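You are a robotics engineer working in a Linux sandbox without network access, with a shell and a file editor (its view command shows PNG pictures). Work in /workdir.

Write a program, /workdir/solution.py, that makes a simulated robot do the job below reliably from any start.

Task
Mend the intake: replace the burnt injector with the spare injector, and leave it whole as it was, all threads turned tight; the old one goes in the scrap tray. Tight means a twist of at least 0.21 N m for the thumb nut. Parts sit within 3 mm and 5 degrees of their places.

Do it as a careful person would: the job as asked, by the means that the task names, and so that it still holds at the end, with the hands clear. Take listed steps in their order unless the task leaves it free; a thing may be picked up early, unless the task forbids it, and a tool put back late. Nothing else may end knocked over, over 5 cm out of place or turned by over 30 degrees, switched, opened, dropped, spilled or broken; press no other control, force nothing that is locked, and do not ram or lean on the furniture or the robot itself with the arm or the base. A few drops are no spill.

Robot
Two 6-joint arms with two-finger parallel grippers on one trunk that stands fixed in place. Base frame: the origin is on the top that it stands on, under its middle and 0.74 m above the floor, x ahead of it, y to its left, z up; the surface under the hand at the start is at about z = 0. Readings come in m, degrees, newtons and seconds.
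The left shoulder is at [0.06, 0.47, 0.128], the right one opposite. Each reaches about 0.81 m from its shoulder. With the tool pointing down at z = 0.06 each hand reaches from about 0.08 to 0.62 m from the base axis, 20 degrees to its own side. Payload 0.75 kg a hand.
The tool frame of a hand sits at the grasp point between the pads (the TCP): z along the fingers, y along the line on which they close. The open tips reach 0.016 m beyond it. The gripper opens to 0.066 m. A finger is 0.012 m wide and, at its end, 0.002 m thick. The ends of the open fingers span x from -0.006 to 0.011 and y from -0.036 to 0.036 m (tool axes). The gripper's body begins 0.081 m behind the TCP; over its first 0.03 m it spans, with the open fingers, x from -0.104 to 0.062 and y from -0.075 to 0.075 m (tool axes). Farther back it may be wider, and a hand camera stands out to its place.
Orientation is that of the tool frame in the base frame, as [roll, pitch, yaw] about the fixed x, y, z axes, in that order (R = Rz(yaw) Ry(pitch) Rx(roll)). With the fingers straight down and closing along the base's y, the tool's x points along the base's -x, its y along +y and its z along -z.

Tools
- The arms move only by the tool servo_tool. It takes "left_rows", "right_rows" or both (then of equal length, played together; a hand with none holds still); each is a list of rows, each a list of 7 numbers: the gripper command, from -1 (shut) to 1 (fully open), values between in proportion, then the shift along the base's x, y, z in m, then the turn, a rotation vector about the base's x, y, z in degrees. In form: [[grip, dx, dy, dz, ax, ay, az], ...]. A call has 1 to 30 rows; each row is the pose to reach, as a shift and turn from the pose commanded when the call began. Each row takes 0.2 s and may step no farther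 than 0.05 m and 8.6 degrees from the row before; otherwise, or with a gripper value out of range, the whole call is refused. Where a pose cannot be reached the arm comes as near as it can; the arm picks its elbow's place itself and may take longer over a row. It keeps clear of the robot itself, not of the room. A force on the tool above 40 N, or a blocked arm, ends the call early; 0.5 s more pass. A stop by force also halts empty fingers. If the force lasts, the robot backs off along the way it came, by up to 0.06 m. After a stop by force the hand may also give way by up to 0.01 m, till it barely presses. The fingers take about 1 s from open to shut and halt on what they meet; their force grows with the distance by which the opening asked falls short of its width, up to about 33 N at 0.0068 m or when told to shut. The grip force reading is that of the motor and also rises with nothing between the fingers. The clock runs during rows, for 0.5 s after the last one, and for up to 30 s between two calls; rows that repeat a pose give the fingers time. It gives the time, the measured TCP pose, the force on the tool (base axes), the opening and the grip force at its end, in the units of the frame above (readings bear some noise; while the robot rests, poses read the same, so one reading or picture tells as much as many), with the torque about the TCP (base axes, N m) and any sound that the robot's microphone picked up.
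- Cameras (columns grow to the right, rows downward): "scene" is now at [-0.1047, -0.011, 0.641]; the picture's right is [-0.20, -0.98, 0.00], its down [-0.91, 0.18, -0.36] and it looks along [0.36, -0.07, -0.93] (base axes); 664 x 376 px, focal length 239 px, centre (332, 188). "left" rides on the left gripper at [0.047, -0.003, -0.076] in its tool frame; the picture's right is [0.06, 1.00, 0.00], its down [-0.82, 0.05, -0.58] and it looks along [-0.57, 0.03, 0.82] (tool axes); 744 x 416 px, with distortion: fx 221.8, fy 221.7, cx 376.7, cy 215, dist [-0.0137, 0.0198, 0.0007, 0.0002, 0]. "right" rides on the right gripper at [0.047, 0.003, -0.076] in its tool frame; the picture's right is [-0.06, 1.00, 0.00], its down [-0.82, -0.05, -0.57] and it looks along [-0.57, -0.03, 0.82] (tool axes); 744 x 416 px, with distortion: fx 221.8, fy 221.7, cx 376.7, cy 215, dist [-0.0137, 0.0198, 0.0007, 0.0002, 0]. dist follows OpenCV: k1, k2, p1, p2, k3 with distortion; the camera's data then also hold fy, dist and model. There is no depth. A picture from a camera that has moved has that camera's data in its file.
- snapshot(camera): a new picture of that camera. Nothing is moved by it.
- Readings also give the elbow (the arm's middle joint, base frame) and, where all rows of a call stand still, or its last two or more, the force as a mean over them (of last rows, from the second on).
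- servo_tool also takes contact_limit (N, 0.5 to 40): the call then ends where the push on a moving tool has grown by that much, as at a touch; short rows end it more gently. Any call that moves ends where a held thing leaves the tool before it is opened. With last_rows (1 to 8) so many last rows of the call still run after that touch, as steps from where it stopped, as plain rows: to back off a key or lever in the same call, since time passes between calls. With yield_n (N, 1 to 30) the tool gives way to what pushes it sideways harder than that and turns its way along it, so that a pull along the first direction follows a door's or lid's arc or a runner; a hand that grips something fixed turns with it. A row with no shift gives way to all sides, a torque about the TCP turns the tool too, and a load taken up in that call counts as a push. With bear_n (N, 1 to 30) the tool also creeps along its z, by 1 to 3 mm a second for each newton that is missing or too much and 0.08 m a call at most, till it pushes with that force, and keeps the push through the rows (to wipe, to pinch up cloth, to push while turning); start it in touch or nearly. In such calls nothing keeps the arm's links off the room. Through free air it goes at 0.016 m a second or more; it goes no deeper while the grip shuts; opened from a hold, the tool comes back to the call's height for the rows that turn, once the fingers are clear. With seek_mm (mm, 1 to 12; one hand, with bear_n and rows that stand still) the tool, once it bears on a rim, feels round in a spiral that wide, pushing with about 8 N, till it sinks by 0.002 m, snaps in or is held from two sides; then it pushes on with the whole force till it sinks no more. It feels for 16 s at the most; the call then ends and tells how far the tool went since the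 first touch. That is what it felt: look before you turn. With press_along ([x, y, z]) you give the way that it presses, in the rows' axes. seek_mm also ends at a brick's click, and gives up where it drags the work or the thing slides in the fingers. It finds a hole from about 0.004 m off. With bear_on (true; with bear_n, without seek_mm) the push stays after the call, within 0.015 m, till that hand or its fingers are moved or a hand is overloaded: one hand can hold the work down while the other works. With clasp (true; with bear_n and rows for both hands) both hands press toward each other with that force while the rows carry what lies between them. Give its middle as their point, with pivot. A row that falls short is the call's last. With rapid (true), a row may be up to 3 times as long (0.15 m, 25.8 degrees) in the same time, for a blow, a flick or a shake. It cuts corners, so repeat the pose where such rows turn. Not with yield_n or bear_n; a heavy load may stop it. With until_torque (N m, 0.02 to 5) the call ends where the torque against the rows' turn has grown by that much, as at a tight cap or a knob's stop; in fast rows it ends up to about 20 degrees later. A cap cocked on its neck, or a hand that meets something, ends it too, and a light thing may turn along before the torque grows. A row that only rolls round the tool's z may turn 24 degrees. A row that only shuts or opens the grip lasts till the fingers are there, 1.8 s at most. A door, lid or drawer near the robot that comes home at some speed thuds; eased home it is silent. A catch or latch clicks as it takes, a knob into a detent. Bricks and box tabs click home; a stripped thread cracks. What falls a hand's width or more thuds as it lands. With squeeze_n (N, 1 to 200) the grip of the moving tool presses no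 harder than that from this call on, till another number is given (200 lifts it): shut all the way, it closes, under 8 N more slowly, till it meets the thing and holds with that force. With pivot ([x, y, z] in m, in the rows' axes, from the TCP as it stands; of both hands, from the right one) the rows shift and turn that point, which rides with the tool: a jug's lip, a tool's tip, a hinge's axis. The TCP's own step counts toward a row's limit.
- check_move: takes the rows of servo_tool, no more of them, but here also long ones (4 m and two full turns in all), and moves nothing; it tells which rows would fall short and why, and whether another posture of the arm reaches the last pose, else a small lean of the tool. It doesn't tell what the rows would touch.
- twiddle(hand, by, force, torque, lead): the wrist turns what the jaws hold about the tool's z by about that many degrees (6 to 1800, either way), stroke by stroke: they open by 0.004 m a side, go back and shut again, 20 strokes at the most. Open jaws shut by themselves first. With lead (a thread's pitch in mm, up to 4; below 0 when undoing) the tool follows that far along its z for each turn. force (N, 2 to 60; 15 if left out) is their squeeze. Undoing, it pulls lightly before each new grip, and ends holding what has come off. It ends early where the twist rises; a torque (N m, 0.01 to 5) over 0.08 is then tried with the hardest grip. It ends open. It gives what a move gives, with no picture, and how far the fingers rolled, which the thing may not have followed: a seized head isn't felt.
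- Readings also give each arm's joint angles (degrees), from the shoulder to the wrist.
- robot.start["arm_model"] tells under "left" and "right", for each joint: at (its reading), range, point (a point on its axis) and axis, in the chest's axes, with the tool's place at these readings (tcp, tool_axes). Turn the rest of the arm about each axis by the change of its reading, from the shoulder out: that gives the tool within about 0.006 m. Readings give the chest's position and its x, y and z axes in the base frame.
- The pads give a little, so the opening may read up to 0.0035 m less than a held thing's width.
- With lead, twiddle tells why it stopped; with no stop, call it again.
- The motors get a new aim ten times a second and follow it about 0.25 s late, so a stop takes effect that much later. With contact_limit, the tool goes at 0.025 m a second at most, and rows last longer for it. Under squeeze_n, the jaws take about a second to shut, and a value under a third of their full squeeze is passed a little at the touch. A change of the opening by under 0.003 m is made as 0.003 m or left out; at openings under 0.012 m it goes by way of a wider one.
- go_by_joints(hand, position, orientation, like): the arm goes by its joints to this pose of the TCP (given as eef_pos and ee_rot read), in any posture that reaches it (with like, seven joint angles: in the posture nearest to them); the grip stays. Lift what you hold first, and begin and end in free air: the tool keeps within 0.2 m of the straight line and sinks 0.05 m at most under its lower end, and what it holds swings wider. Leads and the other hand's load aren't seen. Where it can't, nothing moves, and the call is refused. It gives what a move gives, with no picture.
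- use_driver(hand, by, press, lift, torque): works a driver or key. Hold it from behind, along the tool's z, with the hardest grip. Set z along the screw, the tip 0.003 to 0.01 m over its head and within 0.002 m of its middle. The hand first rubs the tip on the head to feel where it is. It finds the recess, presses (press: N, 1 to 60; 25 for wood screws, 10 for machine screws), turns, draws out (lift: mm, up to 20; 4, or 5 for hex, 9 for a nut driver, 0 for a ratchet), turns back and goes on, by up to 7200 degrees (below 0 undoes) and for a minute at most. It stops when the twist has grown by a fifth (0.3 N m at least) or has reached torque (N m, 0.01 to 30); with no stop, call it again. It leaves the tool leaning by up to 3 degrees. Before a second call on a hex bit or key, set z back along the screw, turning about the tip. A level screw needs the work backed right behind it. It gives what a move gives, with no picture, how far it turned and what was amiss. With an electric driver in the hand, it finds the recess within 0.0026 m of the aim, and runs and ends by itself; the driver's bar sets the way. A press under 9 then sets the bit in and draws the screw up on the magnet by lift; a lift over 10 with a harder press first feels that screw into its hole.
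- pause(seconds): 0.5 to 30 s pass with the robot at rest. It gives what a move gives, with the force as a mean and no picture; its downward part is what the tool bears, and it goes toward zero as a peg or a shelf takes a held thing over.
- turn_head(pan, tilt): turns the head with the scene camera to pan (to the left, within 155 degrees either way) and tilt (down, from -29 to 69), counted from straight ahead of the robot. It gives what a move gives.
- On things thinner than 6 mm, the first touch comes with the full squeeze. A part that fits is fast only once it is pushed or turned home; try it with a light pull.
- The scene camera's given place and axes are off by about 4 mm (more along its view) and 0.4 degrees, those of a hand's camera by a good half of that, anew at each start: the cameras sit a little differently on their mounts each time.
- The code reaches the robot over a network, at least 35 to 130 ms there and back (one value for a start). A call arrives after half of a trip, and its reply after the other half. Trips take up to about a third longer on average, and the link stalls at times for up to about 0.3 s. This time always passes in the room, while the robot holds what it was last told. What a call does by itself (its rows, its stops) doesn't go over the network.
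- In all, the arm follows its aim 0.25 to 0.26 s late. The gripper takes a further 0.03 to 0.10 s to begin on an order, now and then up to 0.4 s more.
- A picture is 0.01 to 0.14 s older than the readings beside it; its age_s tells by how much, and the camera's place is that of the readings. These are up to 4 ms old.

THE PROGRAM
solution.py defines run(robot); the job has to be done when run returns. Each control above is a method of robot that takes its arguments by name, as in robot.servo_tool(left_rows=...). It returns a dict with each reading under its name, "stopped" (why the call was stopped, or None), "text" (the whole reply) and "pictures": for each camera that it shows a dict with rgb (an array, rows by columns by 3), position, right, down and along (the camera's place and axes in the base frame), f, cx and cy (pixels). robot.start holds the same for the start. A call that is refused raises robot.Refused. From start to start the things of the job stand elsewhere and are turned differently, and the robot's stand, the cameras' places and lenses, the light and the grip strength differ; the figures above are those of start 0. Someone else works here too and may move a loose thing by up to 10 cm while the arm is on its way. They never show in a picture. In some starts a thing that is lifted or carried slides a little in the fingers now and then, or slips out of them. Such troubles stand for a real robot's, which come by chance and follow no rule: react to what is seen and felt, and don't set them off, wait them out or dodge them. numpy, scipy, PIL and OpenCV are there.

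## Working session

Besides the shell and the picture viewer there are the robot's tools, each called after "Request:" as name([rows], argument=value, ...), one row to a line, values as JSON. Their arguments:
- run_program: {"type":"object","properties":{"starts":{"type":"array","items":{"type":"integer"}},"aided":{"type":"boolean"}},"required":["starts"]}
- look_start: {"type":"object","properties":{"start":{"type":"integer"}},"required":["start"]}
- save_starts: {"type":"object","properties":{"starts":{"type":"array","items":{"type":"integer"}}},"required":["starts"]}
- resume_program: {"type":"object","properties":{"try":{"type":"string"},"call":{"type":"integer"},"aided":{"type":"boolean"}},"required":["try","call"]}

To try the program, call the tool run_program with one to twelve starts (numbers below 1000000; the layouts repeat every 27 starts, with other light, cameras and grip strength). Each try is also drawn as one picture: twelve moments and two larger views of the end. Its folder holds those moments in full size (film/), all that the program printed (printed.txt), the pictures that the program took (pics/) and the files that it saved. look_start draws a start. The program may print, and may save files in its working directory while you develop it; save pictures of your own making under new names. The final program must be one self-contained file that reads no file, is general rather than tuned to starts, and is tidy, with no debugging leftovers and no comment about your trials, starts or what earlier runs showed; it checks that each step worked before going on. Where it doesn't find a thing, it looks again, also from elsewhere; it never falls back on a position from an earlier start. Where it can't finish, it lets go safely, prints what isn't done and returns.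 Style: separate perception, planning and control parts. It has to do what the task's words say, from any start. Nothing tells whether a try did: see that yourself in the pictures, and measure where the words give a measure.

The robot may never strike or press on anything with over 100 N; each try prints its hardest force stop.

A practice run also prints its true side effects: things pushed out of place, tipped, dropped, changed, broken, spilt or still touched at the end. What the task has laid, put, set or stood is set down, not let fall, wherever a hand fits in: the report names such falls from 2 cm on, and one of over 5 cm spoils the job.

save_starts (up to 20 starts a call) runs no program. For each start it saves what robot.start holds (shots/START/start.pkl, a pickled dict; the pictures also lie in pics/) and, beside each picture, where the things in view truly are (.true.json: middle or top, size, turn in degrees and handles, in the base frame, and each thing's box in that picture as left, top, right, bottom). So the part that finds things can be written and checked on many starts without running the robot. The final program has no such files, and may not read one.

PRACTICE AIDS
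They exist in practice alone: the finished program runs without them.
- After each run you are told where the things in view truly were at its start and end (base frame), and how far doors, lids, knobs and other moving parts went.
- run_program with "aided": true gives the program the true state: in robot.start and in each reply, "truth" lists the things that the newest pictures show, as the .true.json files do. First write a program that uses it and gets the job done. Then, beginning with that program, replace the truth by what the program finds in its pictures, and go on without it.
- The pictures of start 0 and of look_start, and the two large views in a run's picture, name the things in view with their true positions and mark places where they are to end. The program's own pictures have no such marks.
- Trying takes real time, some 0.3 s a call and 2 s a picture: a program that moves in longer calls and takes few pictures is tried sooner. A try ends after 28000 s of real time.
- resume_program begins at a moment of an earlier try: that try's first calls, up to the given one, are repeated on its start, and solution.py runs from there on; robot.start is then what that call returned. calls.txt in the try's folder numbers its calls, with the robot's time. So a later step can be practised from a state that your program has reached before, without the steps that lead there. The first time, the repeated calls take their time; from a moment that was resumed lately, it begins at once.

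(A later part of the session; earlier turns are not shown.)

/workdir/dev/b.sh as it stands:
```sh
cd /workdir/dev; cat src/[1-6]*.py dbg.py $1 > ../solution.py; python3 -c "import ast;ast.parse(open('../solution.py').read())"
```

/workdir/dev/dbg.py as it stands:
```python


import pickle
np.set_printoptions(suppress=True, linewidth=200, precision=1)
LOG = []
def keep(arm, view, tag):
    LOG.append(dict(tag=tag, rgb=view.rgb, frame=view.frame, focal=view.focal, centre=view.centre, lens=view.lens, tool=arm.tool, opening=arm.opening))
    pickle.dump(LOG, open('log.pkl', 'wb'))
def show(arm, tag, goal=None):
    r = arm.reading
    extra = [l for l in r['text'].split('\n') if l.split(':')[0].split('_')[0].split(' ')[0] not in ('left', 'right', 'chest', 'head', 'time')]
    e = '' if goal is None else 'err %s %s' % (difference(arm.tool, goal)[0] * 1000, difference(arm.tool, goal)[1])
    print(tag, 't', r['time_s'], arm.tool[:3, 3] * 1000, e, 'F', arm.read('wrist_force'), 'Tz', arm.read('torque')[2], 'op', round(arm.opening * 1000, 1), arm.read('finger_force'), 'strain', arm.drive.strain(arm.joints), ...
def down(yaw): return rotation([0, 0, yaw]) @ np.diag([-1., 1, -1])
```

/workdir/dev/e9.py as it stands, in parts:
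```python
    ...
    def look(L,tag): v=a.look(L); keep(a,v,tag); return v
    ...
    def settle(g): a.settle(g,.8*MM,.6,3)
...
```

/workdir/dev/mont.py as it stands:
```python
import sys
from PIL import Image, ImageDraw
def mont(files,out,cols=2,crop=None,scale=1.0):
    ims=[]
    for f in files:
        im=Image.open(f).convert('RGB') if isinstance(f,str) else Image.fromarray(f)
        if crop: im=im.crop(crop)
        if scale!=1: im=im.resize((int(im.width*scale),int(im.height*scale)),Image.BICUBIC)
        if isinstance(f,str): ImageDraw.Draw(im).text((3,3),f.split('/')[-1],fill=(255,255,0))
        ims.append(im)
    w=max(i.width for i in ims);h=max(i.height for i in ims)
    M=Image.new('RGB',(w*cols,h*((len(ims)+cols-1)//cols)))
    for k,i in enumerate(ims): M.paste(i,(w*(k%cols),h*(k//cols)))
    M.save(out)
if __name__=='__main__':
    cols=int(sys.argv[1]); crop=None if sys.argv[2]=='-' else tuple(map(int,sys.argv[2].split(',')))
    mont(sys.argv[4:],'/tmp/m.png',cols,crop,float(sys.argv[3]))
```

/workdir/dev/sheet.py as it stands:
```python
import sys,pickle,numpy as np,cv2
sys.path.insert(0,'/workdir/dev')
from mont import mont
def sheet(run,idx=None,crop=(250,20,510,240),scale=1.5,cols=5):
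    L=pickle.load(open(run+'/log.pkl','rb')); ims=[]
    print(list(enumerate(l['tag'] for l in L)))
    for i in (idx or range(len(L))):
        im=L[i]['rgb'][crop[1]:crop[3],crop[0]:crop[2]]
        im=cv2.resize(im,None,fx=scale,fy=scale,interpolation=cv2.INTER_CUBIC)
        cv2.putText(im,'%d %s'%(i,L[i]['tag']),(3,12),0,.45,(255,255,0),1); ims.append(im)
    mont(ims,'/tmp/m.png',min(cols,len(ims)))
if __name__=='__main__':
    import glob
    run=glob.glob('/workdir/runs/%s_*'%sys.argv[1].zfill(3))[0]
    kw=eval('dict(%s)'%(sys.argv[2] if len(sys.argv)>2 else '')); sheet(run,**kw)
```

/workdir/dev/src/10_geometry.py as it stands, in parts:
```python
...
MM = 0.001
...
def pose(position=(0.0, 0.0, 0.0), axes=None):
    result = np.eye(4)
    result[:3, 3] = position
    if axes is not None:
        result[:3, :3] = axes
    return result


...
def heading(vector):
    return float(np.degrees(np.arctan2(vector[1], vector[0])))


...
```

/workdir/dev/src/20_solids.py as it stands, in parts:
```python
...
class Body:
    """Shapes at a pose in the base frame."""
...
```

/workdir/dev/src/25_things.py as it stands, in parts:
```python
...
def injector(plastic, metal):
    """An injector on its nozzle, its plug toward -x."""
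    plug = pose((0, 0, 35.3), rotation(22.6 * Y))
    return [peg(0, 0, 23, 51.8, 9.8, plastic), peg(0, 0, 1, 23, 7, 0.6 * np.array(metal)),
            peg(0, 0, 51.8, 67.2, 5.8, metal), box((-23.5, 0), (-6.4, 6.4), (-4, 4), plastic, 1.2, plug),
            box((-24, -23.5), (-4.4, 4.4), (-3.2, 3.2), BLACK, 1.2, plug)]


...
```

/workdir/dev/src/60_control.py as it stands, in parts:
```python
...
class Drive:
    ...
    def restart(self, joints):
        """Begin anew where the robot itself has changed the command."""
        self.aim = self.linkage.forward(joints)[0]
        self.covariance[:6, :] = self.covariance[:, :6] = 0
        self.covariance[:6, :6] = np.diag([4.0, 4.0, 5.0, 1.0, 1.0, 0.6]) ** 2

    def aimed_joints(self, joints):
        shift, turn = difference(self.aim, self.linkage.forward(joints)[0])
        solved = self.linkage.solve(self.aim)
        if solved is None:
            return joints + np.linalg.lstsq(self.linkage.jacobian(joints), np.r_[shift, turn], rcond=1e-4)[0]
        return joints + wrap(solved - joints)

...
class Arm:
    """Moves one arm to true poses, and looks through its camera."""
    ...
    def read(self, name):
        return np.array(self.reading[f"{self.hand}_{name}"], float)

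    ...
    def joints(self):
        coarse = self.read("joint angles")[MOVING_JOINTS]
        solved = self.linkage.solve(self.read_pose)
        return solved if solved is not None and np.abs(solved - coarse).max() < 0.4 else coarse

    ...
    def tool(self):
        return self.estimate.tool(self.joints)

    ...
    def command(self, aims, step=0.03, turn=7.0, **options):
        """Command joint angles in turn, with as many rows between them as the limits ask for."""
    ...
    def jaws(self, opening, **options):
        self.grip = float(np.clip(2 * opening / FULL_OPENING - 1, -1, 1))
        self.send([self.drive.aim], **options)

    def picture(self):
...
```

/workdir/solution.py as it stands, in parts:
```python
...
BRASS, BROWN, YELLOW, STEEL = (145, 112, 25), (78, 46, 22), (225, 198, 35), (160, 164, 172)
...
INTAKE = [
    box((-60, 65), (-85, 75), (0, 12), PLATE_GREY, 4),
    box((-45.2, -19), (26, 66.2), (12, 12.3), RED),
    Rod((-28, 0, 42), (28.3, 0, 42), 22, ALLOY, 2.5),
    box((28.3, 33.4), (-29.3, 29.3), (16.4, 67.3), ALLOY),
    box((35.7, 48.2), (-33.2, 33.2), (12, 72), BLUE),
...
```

```bash
cd /workdir/dev; cat > e10.py <<'EOF'
def run(robot):
    st=pickle.load(open('/workdir/shots/4/start.pkl','rb')); robot.start=dict(robot.start); robot.start['arm_model']=st['arm_model']
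    F=pose((.12,.05,0)); a=Arm(robot,'left',F[:3,3]); a.drive.restart(a.joints); a.grip=2*.038/.066-1
    def tr(n): return [(t['centre'],t['yaw'],t['tilt']) for t in a.reading.get('truth',[]) if n in t['name']]
    def roll(by,turn=22,**o):
        q=a.drive.aimed_joints(a.joints); n=int(np.ceil(abs(by)/turn)); return a.command([q+[0,0,0,0,0,by*(k+1)/n] for k in range(n)],**o)
    intake=Body(INTAKE,F); sp=Body(injector(YELLOW,(140,140,140)),F@pose((0,0,.066)))
    a.picture(); a.look([intake,sp]); print(a.tool[:3,3], a.joints)
    g=F@pose((0,-.036,.168)); 
    def centre(z):
        T=a.tool; G=pose((.12,.014,z),down(heading(-T[:3,0]))); a.settle(G,1*MM,.6,2)
    z=.167
    for k in range(18):
        roll(140-a.joints[5]); 
        if k%3==0: a.look([intake,sp])
        centre(z); a.jaws(0,squeeze_n=10); show(a,'shut'); y0=tr('nut')
        r=roll(-280,20,until_torque=.12); show(a,'rolled'); print(a.joints[5],y0,tr('nut'))
        z-=.00077
        if r or abs(a.read('torque')[2])>.15: break
        a.jaws(.038)
    for k in range(3):
        a.jaws(0,squeeze_n=10); r=roll(-10,2); show(a,'more'); print(a.joints[5],tr('nut'))
EOF
sh b.sh e10.py
```

```text
(no output)
```

Request:
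resume_program(try="014_start4", call=260, aided=true)

```text
start 4: the program ran to its end; ended at 449 s after 68 calls; force stops 0; side effects: intake nut is still touched; picture: runs/015_start4/film.png
truly, at the start (base frame, m): spare injector middle [0.188, 0.178, 0.034], turned -153.0 degrees; fuel cap middle [0.12, 0.045, 0.133], turned -90.0 degrees; thumb nut middle [0.12, 0.014, 0.143], turned -90.0 degrees; burnt injector middle [0.113, 0.05, 0.1], turned -90.0 degrees; intake scrap top [0.179, -0.149, 0.004], turned -74.0 degrees; injector change leaflet middle [0.43, 0.01, 0.133], turned -106.0 degrees
truly, at the end (base frame, m): spare injector middle [0.113, 0.051, 0.1], turned -97.0 degrees; fuel cap middle [0.079, 0.309, 0.012], turned -96.0 degrees; thumb nut middle [0.12, 0.014, 0.144], turned 129.0 degrees; burnt injector middle [0.114, 0.304, 0.038], turned -127.0 degrees; intake scrap top [0.179, -0.149, 0.004], turned -74.0 degrees; scrap tray middle [0.179, -0.149, 0.023], turned -74.0 degrees; injector change leaflet middle [0.43, 0.01, 0.133], turned -106.0 degrees
7 -0.4 -0.3  0.1  0.3]  
rolled t 396.0 [117.9  14.3 164.6]  F [-1.9 -0.5  5.6] Tz 0.13 op 26.8 9.2 strain [-1.1 -0.4  1.2  1.  -1.8 -1.5]  
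-140.37560197695873 [([0.12, 0.014, 0.147], -172.0, 0)] [([0.12, 0.014, 0.146], -89.0, 0)]
  settle 0 [-2.7  2.2  4.9] [-0.5 -0.2 -0. ]
shut t 403.0 [119.9  14.3 164.9]  F [ 1.7 -9.   1.7] Tz -0.01 op 27.3 8.8 strain [ 0.3 -0.4  0.3 -0.2  0.2  0.2]  
rolled t 408.3 [121.1  11.9 167.1]  F [ 1.9 -9.1 -0.5] Tz 0.06 op 26.7 9.8 strain [-0.3 -0.8  1.3  1.5 -0.3 -1. ]  
-139.74964086334157 [([0.12, 0.014, 0.146], -89.0, 0)] [([0.12, 0.014, 0.145], 4.0, 0)]
  settle 0 [ 2.1  0.6 -1.5] [ 0.3 -0.2 -0. ]
  settle 1 [ 0.2 -1.5  1.4] [-0.3 -0.2  0.1]
shut t 416.1 [117.8  10.6 164.3]  F [-0.3  2.9  0.7] Tz -0.04 op 26.7 8.9 strain [-0.1  0.5 -0.2 -0.2  0.1  0.1]  
rolled t 421.2 [121.5  11.4 163.3]  F [ 1.4 -1.8  3.6] Tz 0.05 op 26.8 9.6 strain [-0.3 -0.2  0.8  1.3 -1.2 -1.5]  
-140.52073219868294 [([0.12, 0.014, 0.145], 14.0, 0)] [([0.12, 0.014, 0.144], 95.0, 0)]
look 0.42 594 [-0.4 -0.1 -0. ] [ 0.  -0.   0.1]
  settle 0 [0.4 6.  4.1] [ 0.1 -0.1  0. ]
shut t 429.1 [120.8  15.6 163. ]  F [ 0.1 -4.   0.3] Tz 0.06 op 26.7 9.1 strain [-0.2 -0.5  0.3 -0.2 -0.1 -0. ]  
rolled t 433.1 [119.6  12.8 165.5]  F [ -0.1 -11.7   2.2] Tz 0.1 op 26.7 9.2 strain [-0.9 -0.9  1.4  1.  -0.6 -1.2]  
-140.6612654433011 [([0.12, 0.014, 0.144], 99.0, 0)] [([0.12, 0.014, 0.144], -177.0, 0)]
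  settle 0 [-2.8 -1.3 -1.6] [-0.1 -0.1 -0. ]
shut t 440.1 [119.5  13.8 160.9]  F [0.6 2.7 0.1] Tz 0.0 op 27.0 9.1 strain [ 0.2  0.7  0.1 -0.2  0.2  0.2]  
rolled t 442.1 [122.5  13.1 160.8]  F [ 1.5 -4.4  4.5] Tz -0.22 op 26.9 8.1 strain [-0.   0.2  0.4  0.1  0.1 -0. ] stopped in row 4 (left hand): the torque grew by the amount asked; the commanded pose is now the measured one ['stopped in row 4 (left hand): the torque grew by the amount asked; the commanded pose is now the measured one']
76.51910640904703 [([0.12, 0.014, 0.144], -174.0, 0)] [([0.12, 0.014, 0.144], 129.0, 0)]
more t 444.4 [121.4  12.8 160.5]  F [-0.1 -5.5  4.1] Tz 0.26 op 27.2 9.1 strain [ 0.1  0.3  0.2 -0.5  0.4 -1.5]  
67.96207850528961 [([0.12, 0.014, 0.144], 129.0, 0)]
more t 446.7 [120.4  12.9 160.7]  F [ 0.2  1.2 -1.6] Tz 0.21 op 27.4 10.4 strain [ 0.1  0.3  0.3 -0.8  0.3 -0.9]  
57.3976595842247 [([0.12, 0.014, 0.144], 129.0, 0)]
more t 449.0 [120.   13.  160.7]  F [-0.7  1.7 -0.9] Tz 0.19 op 26.8 8.3 strain [ 0.2  0.3  0.2 -1.1  0.3 -0.8]  
47.32163093005603 [([0.12, 0.014, 0.144], 129.0, 0)]
```

```bash
cd /workdir/dev; grep -n "0.113\|0.114\|fit\|unload" ../runs/014_start4/printed.txt | cut -c1-200 | head -30; cut -c1-200 ../runs/015_start4/printed.txt | head -24
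```

```text
25:fit spare 0.7602787266886505 [191.8 172.8   0.1] -62.34317718177399
28:fit spare 0.6262037353694205 [191.8 173.7  -0. ] -62.29628350294041
41:[([0.114, 0.05, 0.124], -90.0, 0)]
43:[([0.114, 0.049, 0.122], -90.0, 1)]
45:[([0.114, 0.05, 0.118], -90.0, 1)]
47:[([0.114, 0.049, 0.117], -90.0, 1)]
49:[([0.114, 0.049, 0.114], -90.0, 1)]
51:[([0.114, 0.049, 0.11], -90.0, 1)]
53:[([0.113, 0.049, 0.108], -90.0, 1)]
55:[([0.113, 0.05, 0.103], -90.0, 1)]
57:[([0.113, 0.049, 0.101], -90.0, 1)]
59:[([0.113, 0.05, 0.1], -90.0, 1)]
60:unload t 269.6 [123.6  50.1 121.2]  F [ 0.4 -2.3  0. ] Tz -0.03 op 18.1 33.6 strain [ 0.2 -0.2  0.2  0.  -0.1  0.2]  
61:[([0.113, 0.05, 0.1], -90.0, 1)]
63:fit spare 0.652410541875682 [119.7  50.6  66. ] 0.5158120392305552
64:[([0.113, 0.05, 0.1], -90.0, 1)]
66:fit cap 0.8025379644706502 [ 43.3 252.4   0.2] -0.3066931077805056
90:unload t 303.1 [121.1  53.3 152. ]  F [-0.6  1.4  1.5] Tz 0.04 op 0.0 24.9 strain [-0.2  0.5  0.2  0.  -0.  -0.1]  
92:fit cap 0.20468580734949746 [124.6  52.4 120.9] -3.498856123251006
93:[([0.079, 0.309, 0.012], -95.0, 0)] [([0.113, 0.05, 0.1], -90.0, 0)]
95:fit nut 0.7963823629206073 [119.9 240.5   4. ] -0.00046993018280928455
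121:unload t 337.4 [121.   15.7 169.3]  F [0.  0.8 3.2] Tz 0.12 op 26.8 33.3 strain [ 0.2  0.5  0.3  0.2 -0.3 -0.2]  
look 0.41 604 [0.8 5.6 2.4] [0.5 2.5 1.6]
[0.1 0.  0.2] [  84.6   21.5   72.6   -4.1   86.2 -126.8]
look 0.41 637 [-0.5 -0.4  0.5] [-0.1  0.6 -0.2]
  settle 0 [ 3.3  0.1 -0.5] [-2.7 -0.6 -0. ]
  settle 1 [-2.5 -0.4  3.3] [-1.7 -1.  -0.2]
shut t 352.8 [120.4  14.1 166.8]  F [ 1.7 -4.5 -0.6] Tz -0.06 op 27.4 8.8 strain [ 0.3 -0.4  0.2 -0.2  0.1  0.3]  
rolled t 358.1 [121.9  11.1 168.5]  F [  2.2 -16.    0.4] Tz 0.08 op 26.8 8.8 strain [-0.2 -0.8  1.1  1.3 -0.1 -1.1]  
-140.28238732997335 [([0.12, 0.014, 0.149], -154.0, 0)] [([0.12, 0.014, 0.148], -57.0, 0)]
  settle 0 [ 2.3 -0.2 -0.9] [ 0.1 -0.5  0. ]
shut t 365.3 [120.   13.8 167.2]  F [-0.3  4.7  0.2] Tz -0.02 op 27.0 9.3 strain [-0.1  0.7 -0.4 -0.5 -0.1  0.2]  
rolled t 369.6 [118.9  13.4 166.4]  F [-1.  -0.4  3.3] Tz 0.09 op 26.8 8.9 strain [-0.9 -0.   0.5  1.  -1.2 -1.4]  
-139.80901591512267 [([0.12, 0.014, 0.148], -23.0, 0)] [([0.12, 0.014, 0.147], 62.0, 0)]
  settle 0 [-2.   3.7  4.6] [-0.4 -0.2 -0. ]
shut t 377.1 [120.   14.1 164.8]  F [  2.3 -10.    1.2] Tz -0.05 op 27.3 8.8 strain [ 0.3 -0.5  0.1 -0.2  0.2  0.2]  
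rolled t 382.3 [120.   12.5 168.9]  F [  1.7 -13.2   3.1] Tz 0.11 op 26.7 9.7 strain [-0.3 -0.5  0.9  1.1 -0.2 -1.2]  
-139.53525666909982 [([0.12, 0.014, 0.147], 61.0, 0)] [([0.12, 0.014, 0.147], 154.0, 0)]
look 0.42 611 [-0.1  0.2 -0. ] [ 0.   0.1 -0.1]
  settle 0 [ 2.6 -0.3 -0.8] [-0.1 -0.3  0. ]
  settle 1 [ 0.6 -0.9  0.6] [-0.1 -0.   0.2]
shut t 390.9 [120.7  15.1 164.8]  F [-0.5  5.9  0.2] Tz -0.08 op 26.8 9.2 strain [-0.2  0.7 -0.4 -0.3  0.1  0.3]  
rolled t 396.0 [117.9  14.3 164.6]  F [-1.9 -0.5  5.6] Tz 0.13 op 26.8 9.2 strain [-1.1 -0.4  1.2  1.  -1.8 -1.5]  
-140.37560197695873 [([0.12, 0.014, 0.147], -172.0, 0)] [([0.12, 0.014, 0.146], -89.0, 0)]
  settle 0 [-2.7  2.2  4.9] [-0.5 -0.2 -0. ]
shut t 403.0 [119.9  14.3 164.9]  F [ 1.7 -9.   1.7] Tz -0.01 op 27.3 8.8 strain [ 0.3 -0.4  0.3 -0.2  0.2  0.2]  
```

```bash
cd /workdir/dev; cat > e11.py <<'EOF'
def run(robot):
    def tr(r): print([(t['name'],t['centre'],t['yaw'],t['tilt']) for t in r.get('truth',[]) if 'spare' in t['name'] or 'nut' in t['name']])
    tr(robot.start); tr(robot.snapshot(camera='left')); 
    for k in range(3):
        robot.pause(seconds=30); tr(robot.snapshot(camera='left'))
EOF
sh b.sh e11.py
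```

```text
(no output)
```

Request:
resume_program(try="014_start4", call=260, aided=true)

```text
start 4: the program ran to its end; ended at 436 s after 7 calls; force stops 0; side effects: none; picture: runs/016_start4/film.png
truly, at the start (base frame, m): spare injector middle [0.188, 0.178, 0.034], turned -153.0 degrees; fuel cap middle [0.12, 0.045, 0.133], turned -90.0 degrees; thumb nut middle [0.12, 0.014, 0.143], turned -90.0 degrees; burnt injector middle [0.113, 0.05, 0.1], turned -90.0 degrees; intake scrap top [0.179, -0.149, 0.004], turned -74.0 degrees; injector change leaflet middle [0.43, 0.01, 0.133], turned -106.0 degrees
truly, at the end (base frame, m): spare injector middle [0.113, 0.051, 0.1], turned -97.0 degrees; fuel cap middle [0.079, 0.309, 0.012], turned -96.0 degrees; thumb nut middle [0.12, 0.014, 0.149], turned -154.0 degrees; burnt injector middle [0.114, 0.304, 0.038], turned -127.0 degrees; intake scrap top [0.179, -0.149, 0.004], turned -74.0 degrees; scrap tray middle [0.179, -0.149, 0.023], turned -74.0 degrees; injector change leaflet middle [0.43, 0.01, 0.133], turned -106.0 degrees
[('spare injector', [0.113, 0.051, 0.1], -97.0, 0), ('thumb nut', [0.12, 0.014, 0.149], -154.0, 0)]
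[('spare injector', [0.113, 0.051, 0.1], -97.0, 0), ('thumb nut', [0.12, 0.014, 0.149], -154.0, 0)]
[('spare injector', [0.113, 0.051, 0.1], -97.0, 0), ('thumb nut', [0.12, 0.014, 0.149], -154.0, 0)]
[('spare injector', [0.113, 0.051, 0.1], -97.0, 0), ('thumb nut', [0.12, 0.014, 0.149], -154.0, 0)]
[('spare injector', [0.113, 0.051, 0.1], -97.0, 0), ('thumb nut', [0.12, 0.014, 0.149], -154.0, 0)]
```

```bash
cd /workdir/dev; python3 sheet.py 14 'crop=(290,30,470,200),scale=1.9,cols=5'
```

```text
[(0, 'h'), (1, 'h'), (2, 'sp'), (3, 'sp'), (4, 'held'), (5, 'over'), (6, 'over'), (7, 'seated'), (8, 'cap'), (9, 'held'), (10, 'over'), (11, 'over'), (12, 'seated'), (13, 'nut'), (14, 'held'), (15, 'over'), (16, 'over')]
```

View /tmp/m.png

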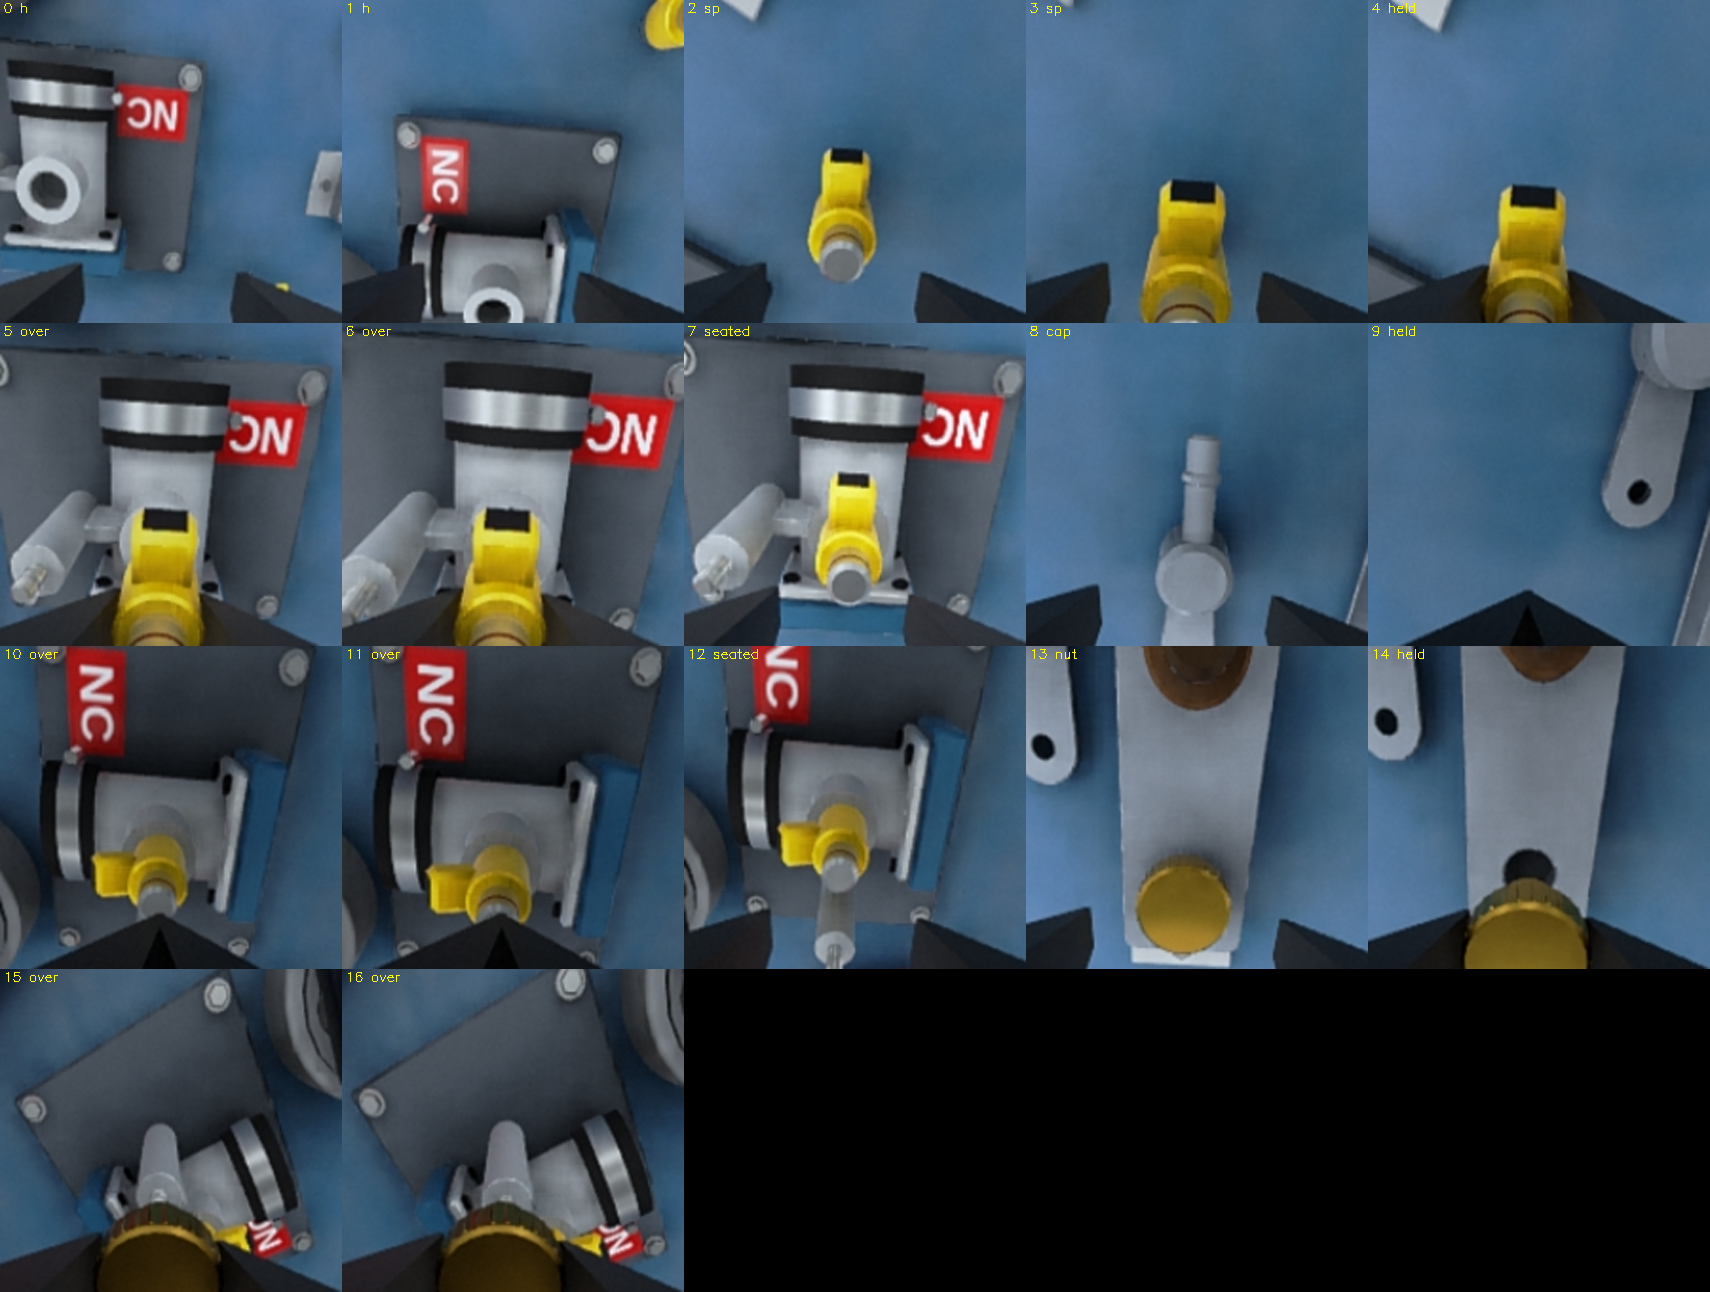

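```bash
cd /workdir/dev; cat > e11.py <<'EOF'
def run(robot):
    def tr(r): print([(t['name'],t['centre'],t['yaw'],t['tilt']) for t in r.get('truth',[]) if 'spare' in t['name'] or 'nut' in t['name']])
    tr(robot.snapshot(camera='scene'))
EOF
sh b.sh e11.py; sed -n 178,240p ../runs/014_start4/calls.txt | tr '\n' ';'
```

```text
178 247.2 s servo_tool;179 247.3 s snapshot;180 249.1 s servo_tool;181 250.7 s servo_tool;182 250.8 s snapshot;183 253.1 s servo_tool;184 255.8 s servo_tool;185 255.9 s snapshot;186 258.0 s servo_tool;187 258.1 s snapshot;188 259.8 s servo_tool;189 260.6 s servo_tool;190 261.6 s servo_tool;191 262.4 s servo_tool;192 263.2 s servo_tool;193 263.9 s servo_tool;194 264.8 s servo_tool;195 265.6 s servo_tool;196 266.3 s servo_tool;197 267.1 s servo_tool;198 267.9 s servo_tool;199 268.6 s servo_tool;200 269.6 s servo_tool;201 270.6 s servo_tool;202 272.1 s servo_tool;203 272.2 s snapshot;204 274.4 s servo_tool;205 275.3 s servo_tool;206 279.1 s servo_tool;207 281.1 s servo_tool;208 281.1 s snapshot;209 282.9 s servo_tool;210 284.5 s servo_tool;211 285.9 s servo_tool;212 287.5 s servo_tool;213 287.6 s snapshot;214 290.4 s servo_tool;215 293.2 s servo_tool;216 293.3 s snapshot;217 295.2 s servo_tool;218 295.3 s snapshot;219 297.0 s servo_tool;220 297.8 s servo_tool;221 298.5 s servo_tool;222 299.3 s servo_tool;223 300.0 s servo_tool;224 300.8 s servo_tool;225 301.6 s servo_tool;226 302.3 s servo_tool;227 303.1 s servo_tool;228 304.4 s servo_tool;229 306.2 s servo_tool;230 306.2 s snapshot;231 308.2 s servo_tool;232 310.1 s servo_tool;233 311.9 s servo_tool;234 312.0 s snapshot;235 314.5 s servo_tool;236 315.3 s servo_tool;237 316.4 s servo_tool;238 317.8 s servo_tool;239 317.9 s snapshot;240 320.5 s servo_tool;
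```

Request:
resume_program(try="014_start4", call=240, aided=true)

```text
start 4: the program ran to its end; ended at 321 s after 1 calls; force stops 0; side effects: none; picture: runs/017_start4/film.png
truly, at the start (base frame, m): spare injector middle [0.188, 0.178, 0.034], turned -153.0 degrees; fuel cap middle [0.12, 0.045, 0.133], turned -90.0 degrees; thumb nut middle [0.12, 0.014, 0.143], turned -90.0 degrees; burnt injector middle [0.113, 0.05, 0.1], turned -90.0 degrees; intake scrap top [0.179, -0.149, 0.004], turned -74.0 degrees; injector change leaflet middle [0.43, 0.01, 0.133], turned -106.0 degrees
truly, at the end (base frame, m): spare injector middle [0.113, 0.05, 0.1], turned -90.0 degrees; fuel cap middle [0.079, 0.309, 0.012], turned -95.0 degrees; thumb nut middle [0.119, 0.237, 0.031], turned -21.0 degrees; burnt injector middle [0.114, 0.304, 0.038], turned -127.0 degrees; intake scrap top [0.179, -0.149, 0.004], turned -74.0 degrees; injector change leaflet middle [0.43, 0.01, 0.133], turned -106.0 degrees; scrap tray middle [0.179, -0.149, 0.023], turned -74.0 degrees
[('spare injector', [0.113, 0.05, 0.1], -90.0, 0), ('thumb nut', [0.119, 0.237, 0.031], -21.0, 17)]
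```

```bash
cd /workdir/dev; ls ../runs/017_start4/*; tail -4 ../runs/017_start4/calls.txt; cat > e11.py <<'EOF'
def run(robot):
    def tr(r): print([(t['name'],t['centre'],t['yaw'],t['tilt']) for t in r.get('truth',[]) if 'spare' in t['name'] or 'nut' in t['name']])
    print(robot.start['text']); tr(robot.start)
    tr(robot.snapshot(camera='left'))
EOF
sh b.sh e11.py
```

```text
../runs/017_start4/calls.txt
../runs/017_start4/film.png
../runs/017_start4/printed.txt
../runs/017_start4/solution.py

../runs/017_start4/film:
00_231s.png
01_244s.png
02_244s.png
03_258s.png
04_272s.png
05_288s.png
06_288s.png
07_303s.png
08_320s.png
09_321s.png
10_321s.png
11_321s.png

../runs/017_start4/pics:
280_scene.json
280_scene.png
238 317.8 s servo_tool
239 317.9 s snapshot
240 320.5 s servo_tool
241 320.5 s snapshot
```

Request:
resume_program(try="014_start4", call=240, aided=true)

```text
start 4: the program ran to its end; ended at 321 s after 1 calls; force stops 0; side effects: none; picture: runs/018_start4/film.png
truly, at the start (base frame, m): spare injector middle [0.188, 0.178, 0.034], turned -153.0 degrees; fuel cap middle [0.12, 0.045, 0.133], turned -90.0 degrees; thumb nut middle [0.12, 0.014, 0.143], turned -90.0 degrees; burnt injector middle [0.113, 0.05, 0.1], turned -90.0 degrees; intake scrap top [0.179, -0.149, 0.004], turned -74.0 degrees; injector change leaflet middle [0.43, 0.01, 0.133], turned -106.0 degrees
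truly, at the end (base frame, m): spare injector middle [0.113, 0.05, 0.1], turned -90.0 degrees; fuel cap middle [0.079, 0.309, 0.012], turned -95.0 degrees; thumb nut middle [0.119, 0.237, 0.031], turned -21.0 degrees; burnt injector middle [0.114, 0.304, 0.038], turned -127.0 degrees; intake scrap top [0.179, -0.149, 0.004], turned -74.0 degrees; injector change leaflet middle [0.43, 0.01, 0.133], turned -106.0 degrees; scrap tray middle [0.179, -0.149, 0.023], turned -74.0 degrees
time_s: 320.5
left_eef_pos: [0.1238, 0.2332, 0.1422]
left_ee_rot: [177.3, 0.9, 87.7]
left_wrist_force: [-0.8, -1.7, 0.0]
left_torque: [0.05, 0.05, -0.01]
left_opening: 0.0
left_finger_force: 26.2
left_joint angles: [76.8, -20.0, 0.0, 127.2, -2.5, 71.3, -14.7]
left_elbow: [0.049, 0.5161, 0.43]
right_eef_pos: [0.3011, -0.4705, 0.3243]
right_ee_rot: [180.0, -0.7, -179.9]
right_wrist_force: [-0.3, -0.7, -0.8]
right_torque: [-0.03, -0.04, -0.03]
right_opening: 0.066
right_finger_force: 0.1
right_joint angles: [-0.1, -19.0, 0.0, 91.0, 0.0, 108.8, -0.3]
right_elbow: [0.0179, -0.4699, 0.4309]
left joints allow a turn about the tool's z of: [160.0, -190.0]
chest position: [0.0, 0.0, 0.1281]
chest axes: [[1.0, 0.0, 0.0], [0.0, 1.0, 0.0], [0.0, 0.0, 1.0]]
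head pan, tilt: [-6.8, 58.7]
stopped in row 4 (left hand): the held thing left the tool; the commanded pose is now the measured one
[('spare injector', [0.113, 0.05, 0.1], -90.0, 0), ('thumb nut', [0.119, 0.237, 0.031], -21.0, 17)]
[('spare injector', [0.113, 0.05, 0.1], -90.0, 0), ('thumb nut', [0.119, 0.237, 0.031], -21.0, 17)]
```

```bash
cd /workdir/dev; tail -2 ../runs/015_start4/calls.txt; cat > e12.py <<'EOF'
def run(robot):
    def show(r,tag):
        extra = [l for l in r['text'].split('\n') if l.split(':')[0].split('_')[0].split(' ')[0] not in ('left', 'right', 'chest', 'head', 'time')]
        print(tag,r['left_joint angles'][4:],'T',r['left_torque'],'op',r['left_opening'],r['left_finger_force'],[(t['centre'][2],t['yaw']) for t in r.get('truth',[]) if 'nut' in t['name']],extra or '')
    def roll(by,n=1,g=-1,**o): return robot.servo_tool(left_rows=[[g,0,0,0,0,0,-by*(k+1)/n] for k in range(n)],**o)
    robot.snapshot(camera='left')
    show(roll(0,1,.15),'open'); show(roll(-3,1,.15),'r'); show(roll(-3,1,.15),'r'); show(roll(3,1,.15),'r'); show(roll(3,1,.15),'r'); show(roll(3,1,.15),'r')
    show(roll(0,1,-1,squeeze_n=200),'shut')
    for k in range(16): show(roll(1),'t%d'%k)
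    for k in range(4): show(roll(10,5),'T%d'%k)
    show(roll(0,1,.15),'open'); show(roll(-3,1,.15),'r'); show(roll(0,1,-1),'shut')
    for k in range(16): show(roll(-1),'u%d'%k)
    for k in range(4): show(roll(-5,3),'U%d'%k)
EOF
sh b.sh e12.py
```

```text
327 447.4 s servo_tool
328 449.0 s servo_tool
```

Request:
resume_program(try="015_start4", call=328, aided=true)

```text
start 4: the program ran to its end; ended at 493 s after 51 calls; force stops 0; side effects: intake nut is still touched; picture: runs/019_start4/film.png
truly, at the start (base frame, m): spare injector middle [0.188, 0.178, 0.034], turned -153.0 degrees; fuel cap middle [0.12, 0.045, 0.133], turned -90.0 degrees; thumb nut middle [0.12, 0.014, 0.143], turned -90.0 degrees; burnt injector middle [0.113, 0.05, 0.1], turned -90.0 degrees; intake scrap top [0.179, -0.149, 0.004], turned -74.0 degrees; injector change leaflet middle [0.43, 0.01, 0.133], turned -106.0 degrees
truly, at the end (base frame, m): spare injector middle [0.113, 0.051, 0.1], turned -97.0 degrees; fuel cap middle [0.079, 0.309, 0.012], turned -96.0 degrees; thumb nut middle [0.12, 0.014, 0.144], turned 152.0 degrees; burnt injector middle [0.114, 0.304, 0.038], turned -127.0 degrees; intake scrap top [0.179, -0.149, 0.004], turned -74.0 degrees; scrap tray middle [0.179, -0.149, 0.023], turned -74.0 degrees; injector change leaflet middle [0.43, 0.01, 0.133], turned -106.0 degrees
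[0.21, -0.41, 0.36] op 0.0262 33.5 [(0.143, 118.0)] 
t11 [-1.3, 84.3, 32.4] T [0.29, -0.22, 0.37] op 0.0262 32.7 [(0.143, 117.0)] 
t12 [-1.3, 84.2, 31.4] T [0.49, -0.24, 0.36] op 0.0262 32.9 [(0.143, 116.0)] 
t13 [-1.1, 84.2, 30.5] T [0.17, -0.35, 0.57] op 0.0262 33.4 [(0.143, 116.0)] 
t14 [-1.1, 84.1, 29.9] T [0.17, -0.06, 0.68] op 0.0263 33.3 [(0.143, 116.0)] 
t15 [-1.1, 84.1, 29.1] T [0.19, -0.1, 0.67] op 0.0263 32.8 [(0.143, 116.0)] 
T0 [-0.6, 83.9, 18.5] T [0.19, -0.09, 0.55] op 0.0269 32.9 [(0.143, 116.0)] 
T1 [-0.2, 83.2, 8.1] T [0.04, -0.09, 0.43] op 0.0267 33.0 [(0.143, 116.0)] 
T2 [0.3, 83.4, -1.6] T [0.0, -0.23, 0.64] op 0.0265 32.8 [(0.143, 116.0)] 
T3 [0.8, 83.4, -12.3] T [-0.03, -0.14, 0.58] op 0.0271 33.0 [(0.143, 116.0)] 
open [0.6, 83.7, -13.1] T [-0.08, 0.02, 0.11] op 0.0381 0.2 [(0.143, 116.0)] 
r [0.5, 83.4, -10.9] T [0.05, 0.05, -0.07] op 0.0381 0.2 [(0.143, 116.0)] 
shut [0.7, 83.5, -10.9] T [-0.05, -0.03, -0.06] op 0.027 33.0 [(0.143, 116.0)] 
u0 [0.6, 83.5, -10.4] T [0.05, 0.16, -0.4] op 0.027 32.8 [(0.143, 116.0)] 
u1 [0.6, 83.5, -9.4] T [0.02, 0.12, -0.39] op 0.027 32.8 [(0.143, 117.0)] 
u2 [0.6, 83.5, -8.3] T [-0.01, 0.11, -0.37] op 0.027 32.8 [(0.143, 119.0)] 
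u3 [0.6, 83.4, -7.2] T [0.01, 0.07, -0.39] op 0.027 32.6 [(0.143, 120.0)] 
u4 [0.6, 83.4, -6.2] T [-0.05, 0.12, -0.39] op 0.027 32.5 [(0.143, 121.0)] 
u5 [0.6, 83.4, -5.1] T [0.0, 0.13, -0.35] op 0.027 32.8 [(0.143, 122.0)] 
u6 [0.5, 83.4, -4.2] T [-0.21, 0.16, -0.35] op 0.027 33.2 [(0.143, 123.0)] 
u7 [0.5, 83.4, -3.3] T [-0.05, 0.17, -0.35] op 0.027 32.9 [(0.143, 123.0)] 
u8 [0.5, 83.4, -2.3] T [-0.22, 0.12, -0.34] op 0.027 33.3 [(0.143, 124.0)] 
u9 [0.4, 83.4, -1.0] T [-0.03, 0.1, -0.34] op 0.027 33.0 [(0.143, 126.0)] 
u10 [0.4, 83.4, 0.1] T [-0.19, 0.13, -0.29] op 0.027 33.5 [(0.144, 127.0)] 
u11 [0.4, 83.4, 0.9] T [-0.23, 0.14, -0.31] op 0.027 32.7 [(0.144, 127.0)] 
u12 [0.4, 83.4, 2.1] T [-0.02, 0.11, -0.32] op 0.027 32.3 [(0.144, 129.0)] 
u13 [0.3, 83.4, 2.8] T [-0.25, 0.08, -0.29] op 0.027 32.6 [(0.144, 129.0)] 
u14 [0.3, 83.4, 4.3] T [-0.23, 0.12, -0.21] op 0.027 33.3 [(0.144, 131.0)] 
u15 [0.3, 83.4, 5.1] T [-0.21, 0.08, -0.25] op 0.027 33.0 [(0.144, 132.0)] 
U0 [0.0, 83.5, 10.4] T [-0.18, 0.39, -0.2] op 0.0269 32.6 [(0.144, 137.0)] 
U1 [-0.1, 83.5, 15.4] T [-0.3, 0.19, -0.12] op 0.0269 33.2 [(0.144, 142.0)] 
U2 [-0.3, 83.5, 20.6] T [-0.27, 0.19, -0.12] op 0.0269 33.0 [(0.144, 147.0)] 
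U3 [-0.6, 83.5, 25.9] T [-0.28, 0.28, -0.09] op 0.0269 32.7 [(0.144, 152.0)]
```

```bash
cd /workdir/dev; head -19 ../runs/019_start4/printed.txt
```

```text
open [-1.7, 84.3, 47.0] T [-0.04, 0.05, 0.09] op 0.0378 0.0 [(0.144, 129.0)] 
r [-1.8, 84.3, 49.6] T [-0.02, 0.03, -0.06] op 0.0378 0.1 [(0.144, 129.0)] 
r [-1.9, 84.3, 52.5] T [0.01, 0.05, -0.03] op 0.0378 0.0 [(0.144, 129.0)] 
r [-1.9, 84.1, 50.3] T [0.04, 0.06, 0.06] op 0.0378 0.2 [(0.144, 129.0)] 
r [-1.7, 84.6, 47.1] T [-0.04, -0.03, 0.07] op 0.0378 0.0 [(0.144, 129.0)] 
r [-1.7, 84.5, 44.1] T [0.04, 0.02, 0.07] op 0.0378 0.0 [(0.144, 129.0)] 
shut [-1.6, 84.3, 44.1] T [-0.06, 0.02, 0.04] op 0.0262 33.5 [(0.144, 129.0)] 
t0 [-1.6, 84.3, 43.7] T [0.14, -0.03, 0.31] op 0.0262 33.0 [(0.144, 128.0)] 
t1 [-1.6, 84.3, 42.7] T [0.18, -0.03, 0.26] op 0.0262 32.8 [(0.144, 127.0)] 
t2 [-1.6, 84.3, 41.7] T [0.15, -0.07, 0.33] op 0.0262 33.0 [(0.144, 126.0)] 
t3 [-1.5, 84.3, 40.5] T [0.26, -0.28, 0.32] op 0.0262 33.4 [(0.143, 125.0)] 
t4 [-1.5, 84.3, 39.5] T [0.33, -0.18, 0.35] op 0.0262 32.5 [(0.143, 124.0)] 
t5 [-1.5, 84.3, 38.6] T [0.29, -0.22, 0.4] op 0.0262 32.8 [(0.143, 123.0)] 
t6 [-1.5, 84.3, 37.7] T [0.3, -0.24, 0.38] op 0.0262 33.3 [(0.143, 122.0)] 
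t7 [-1.4, 84.3, 36.6] T [0.27, -0.35, 0.37] op 0.0262 33.4 [(0.143, 121.0)] 
t8 [-1.4, 84.3, 35.5] T [0.27, -0.22, 0.4] op 0.0262 32.4 [(0.143, 120.0)] 
t9 [-1.4, 84.3, 34.7] T [0.28, -0.23, 0.4] op 0.0262 33.5 [(0.143, 120.0)] 
t10 [-1.4, 84.3, 33.4] T [0.21, -0.41, 0.36] op 0.0262 33.5 [(0.143, 118.0)] 
t11 [-1.3, 84.3, 32.4] T [0.29, -0.22, 0.37] op 0.0262 32.7 [(0.143, 117.0)] 
```

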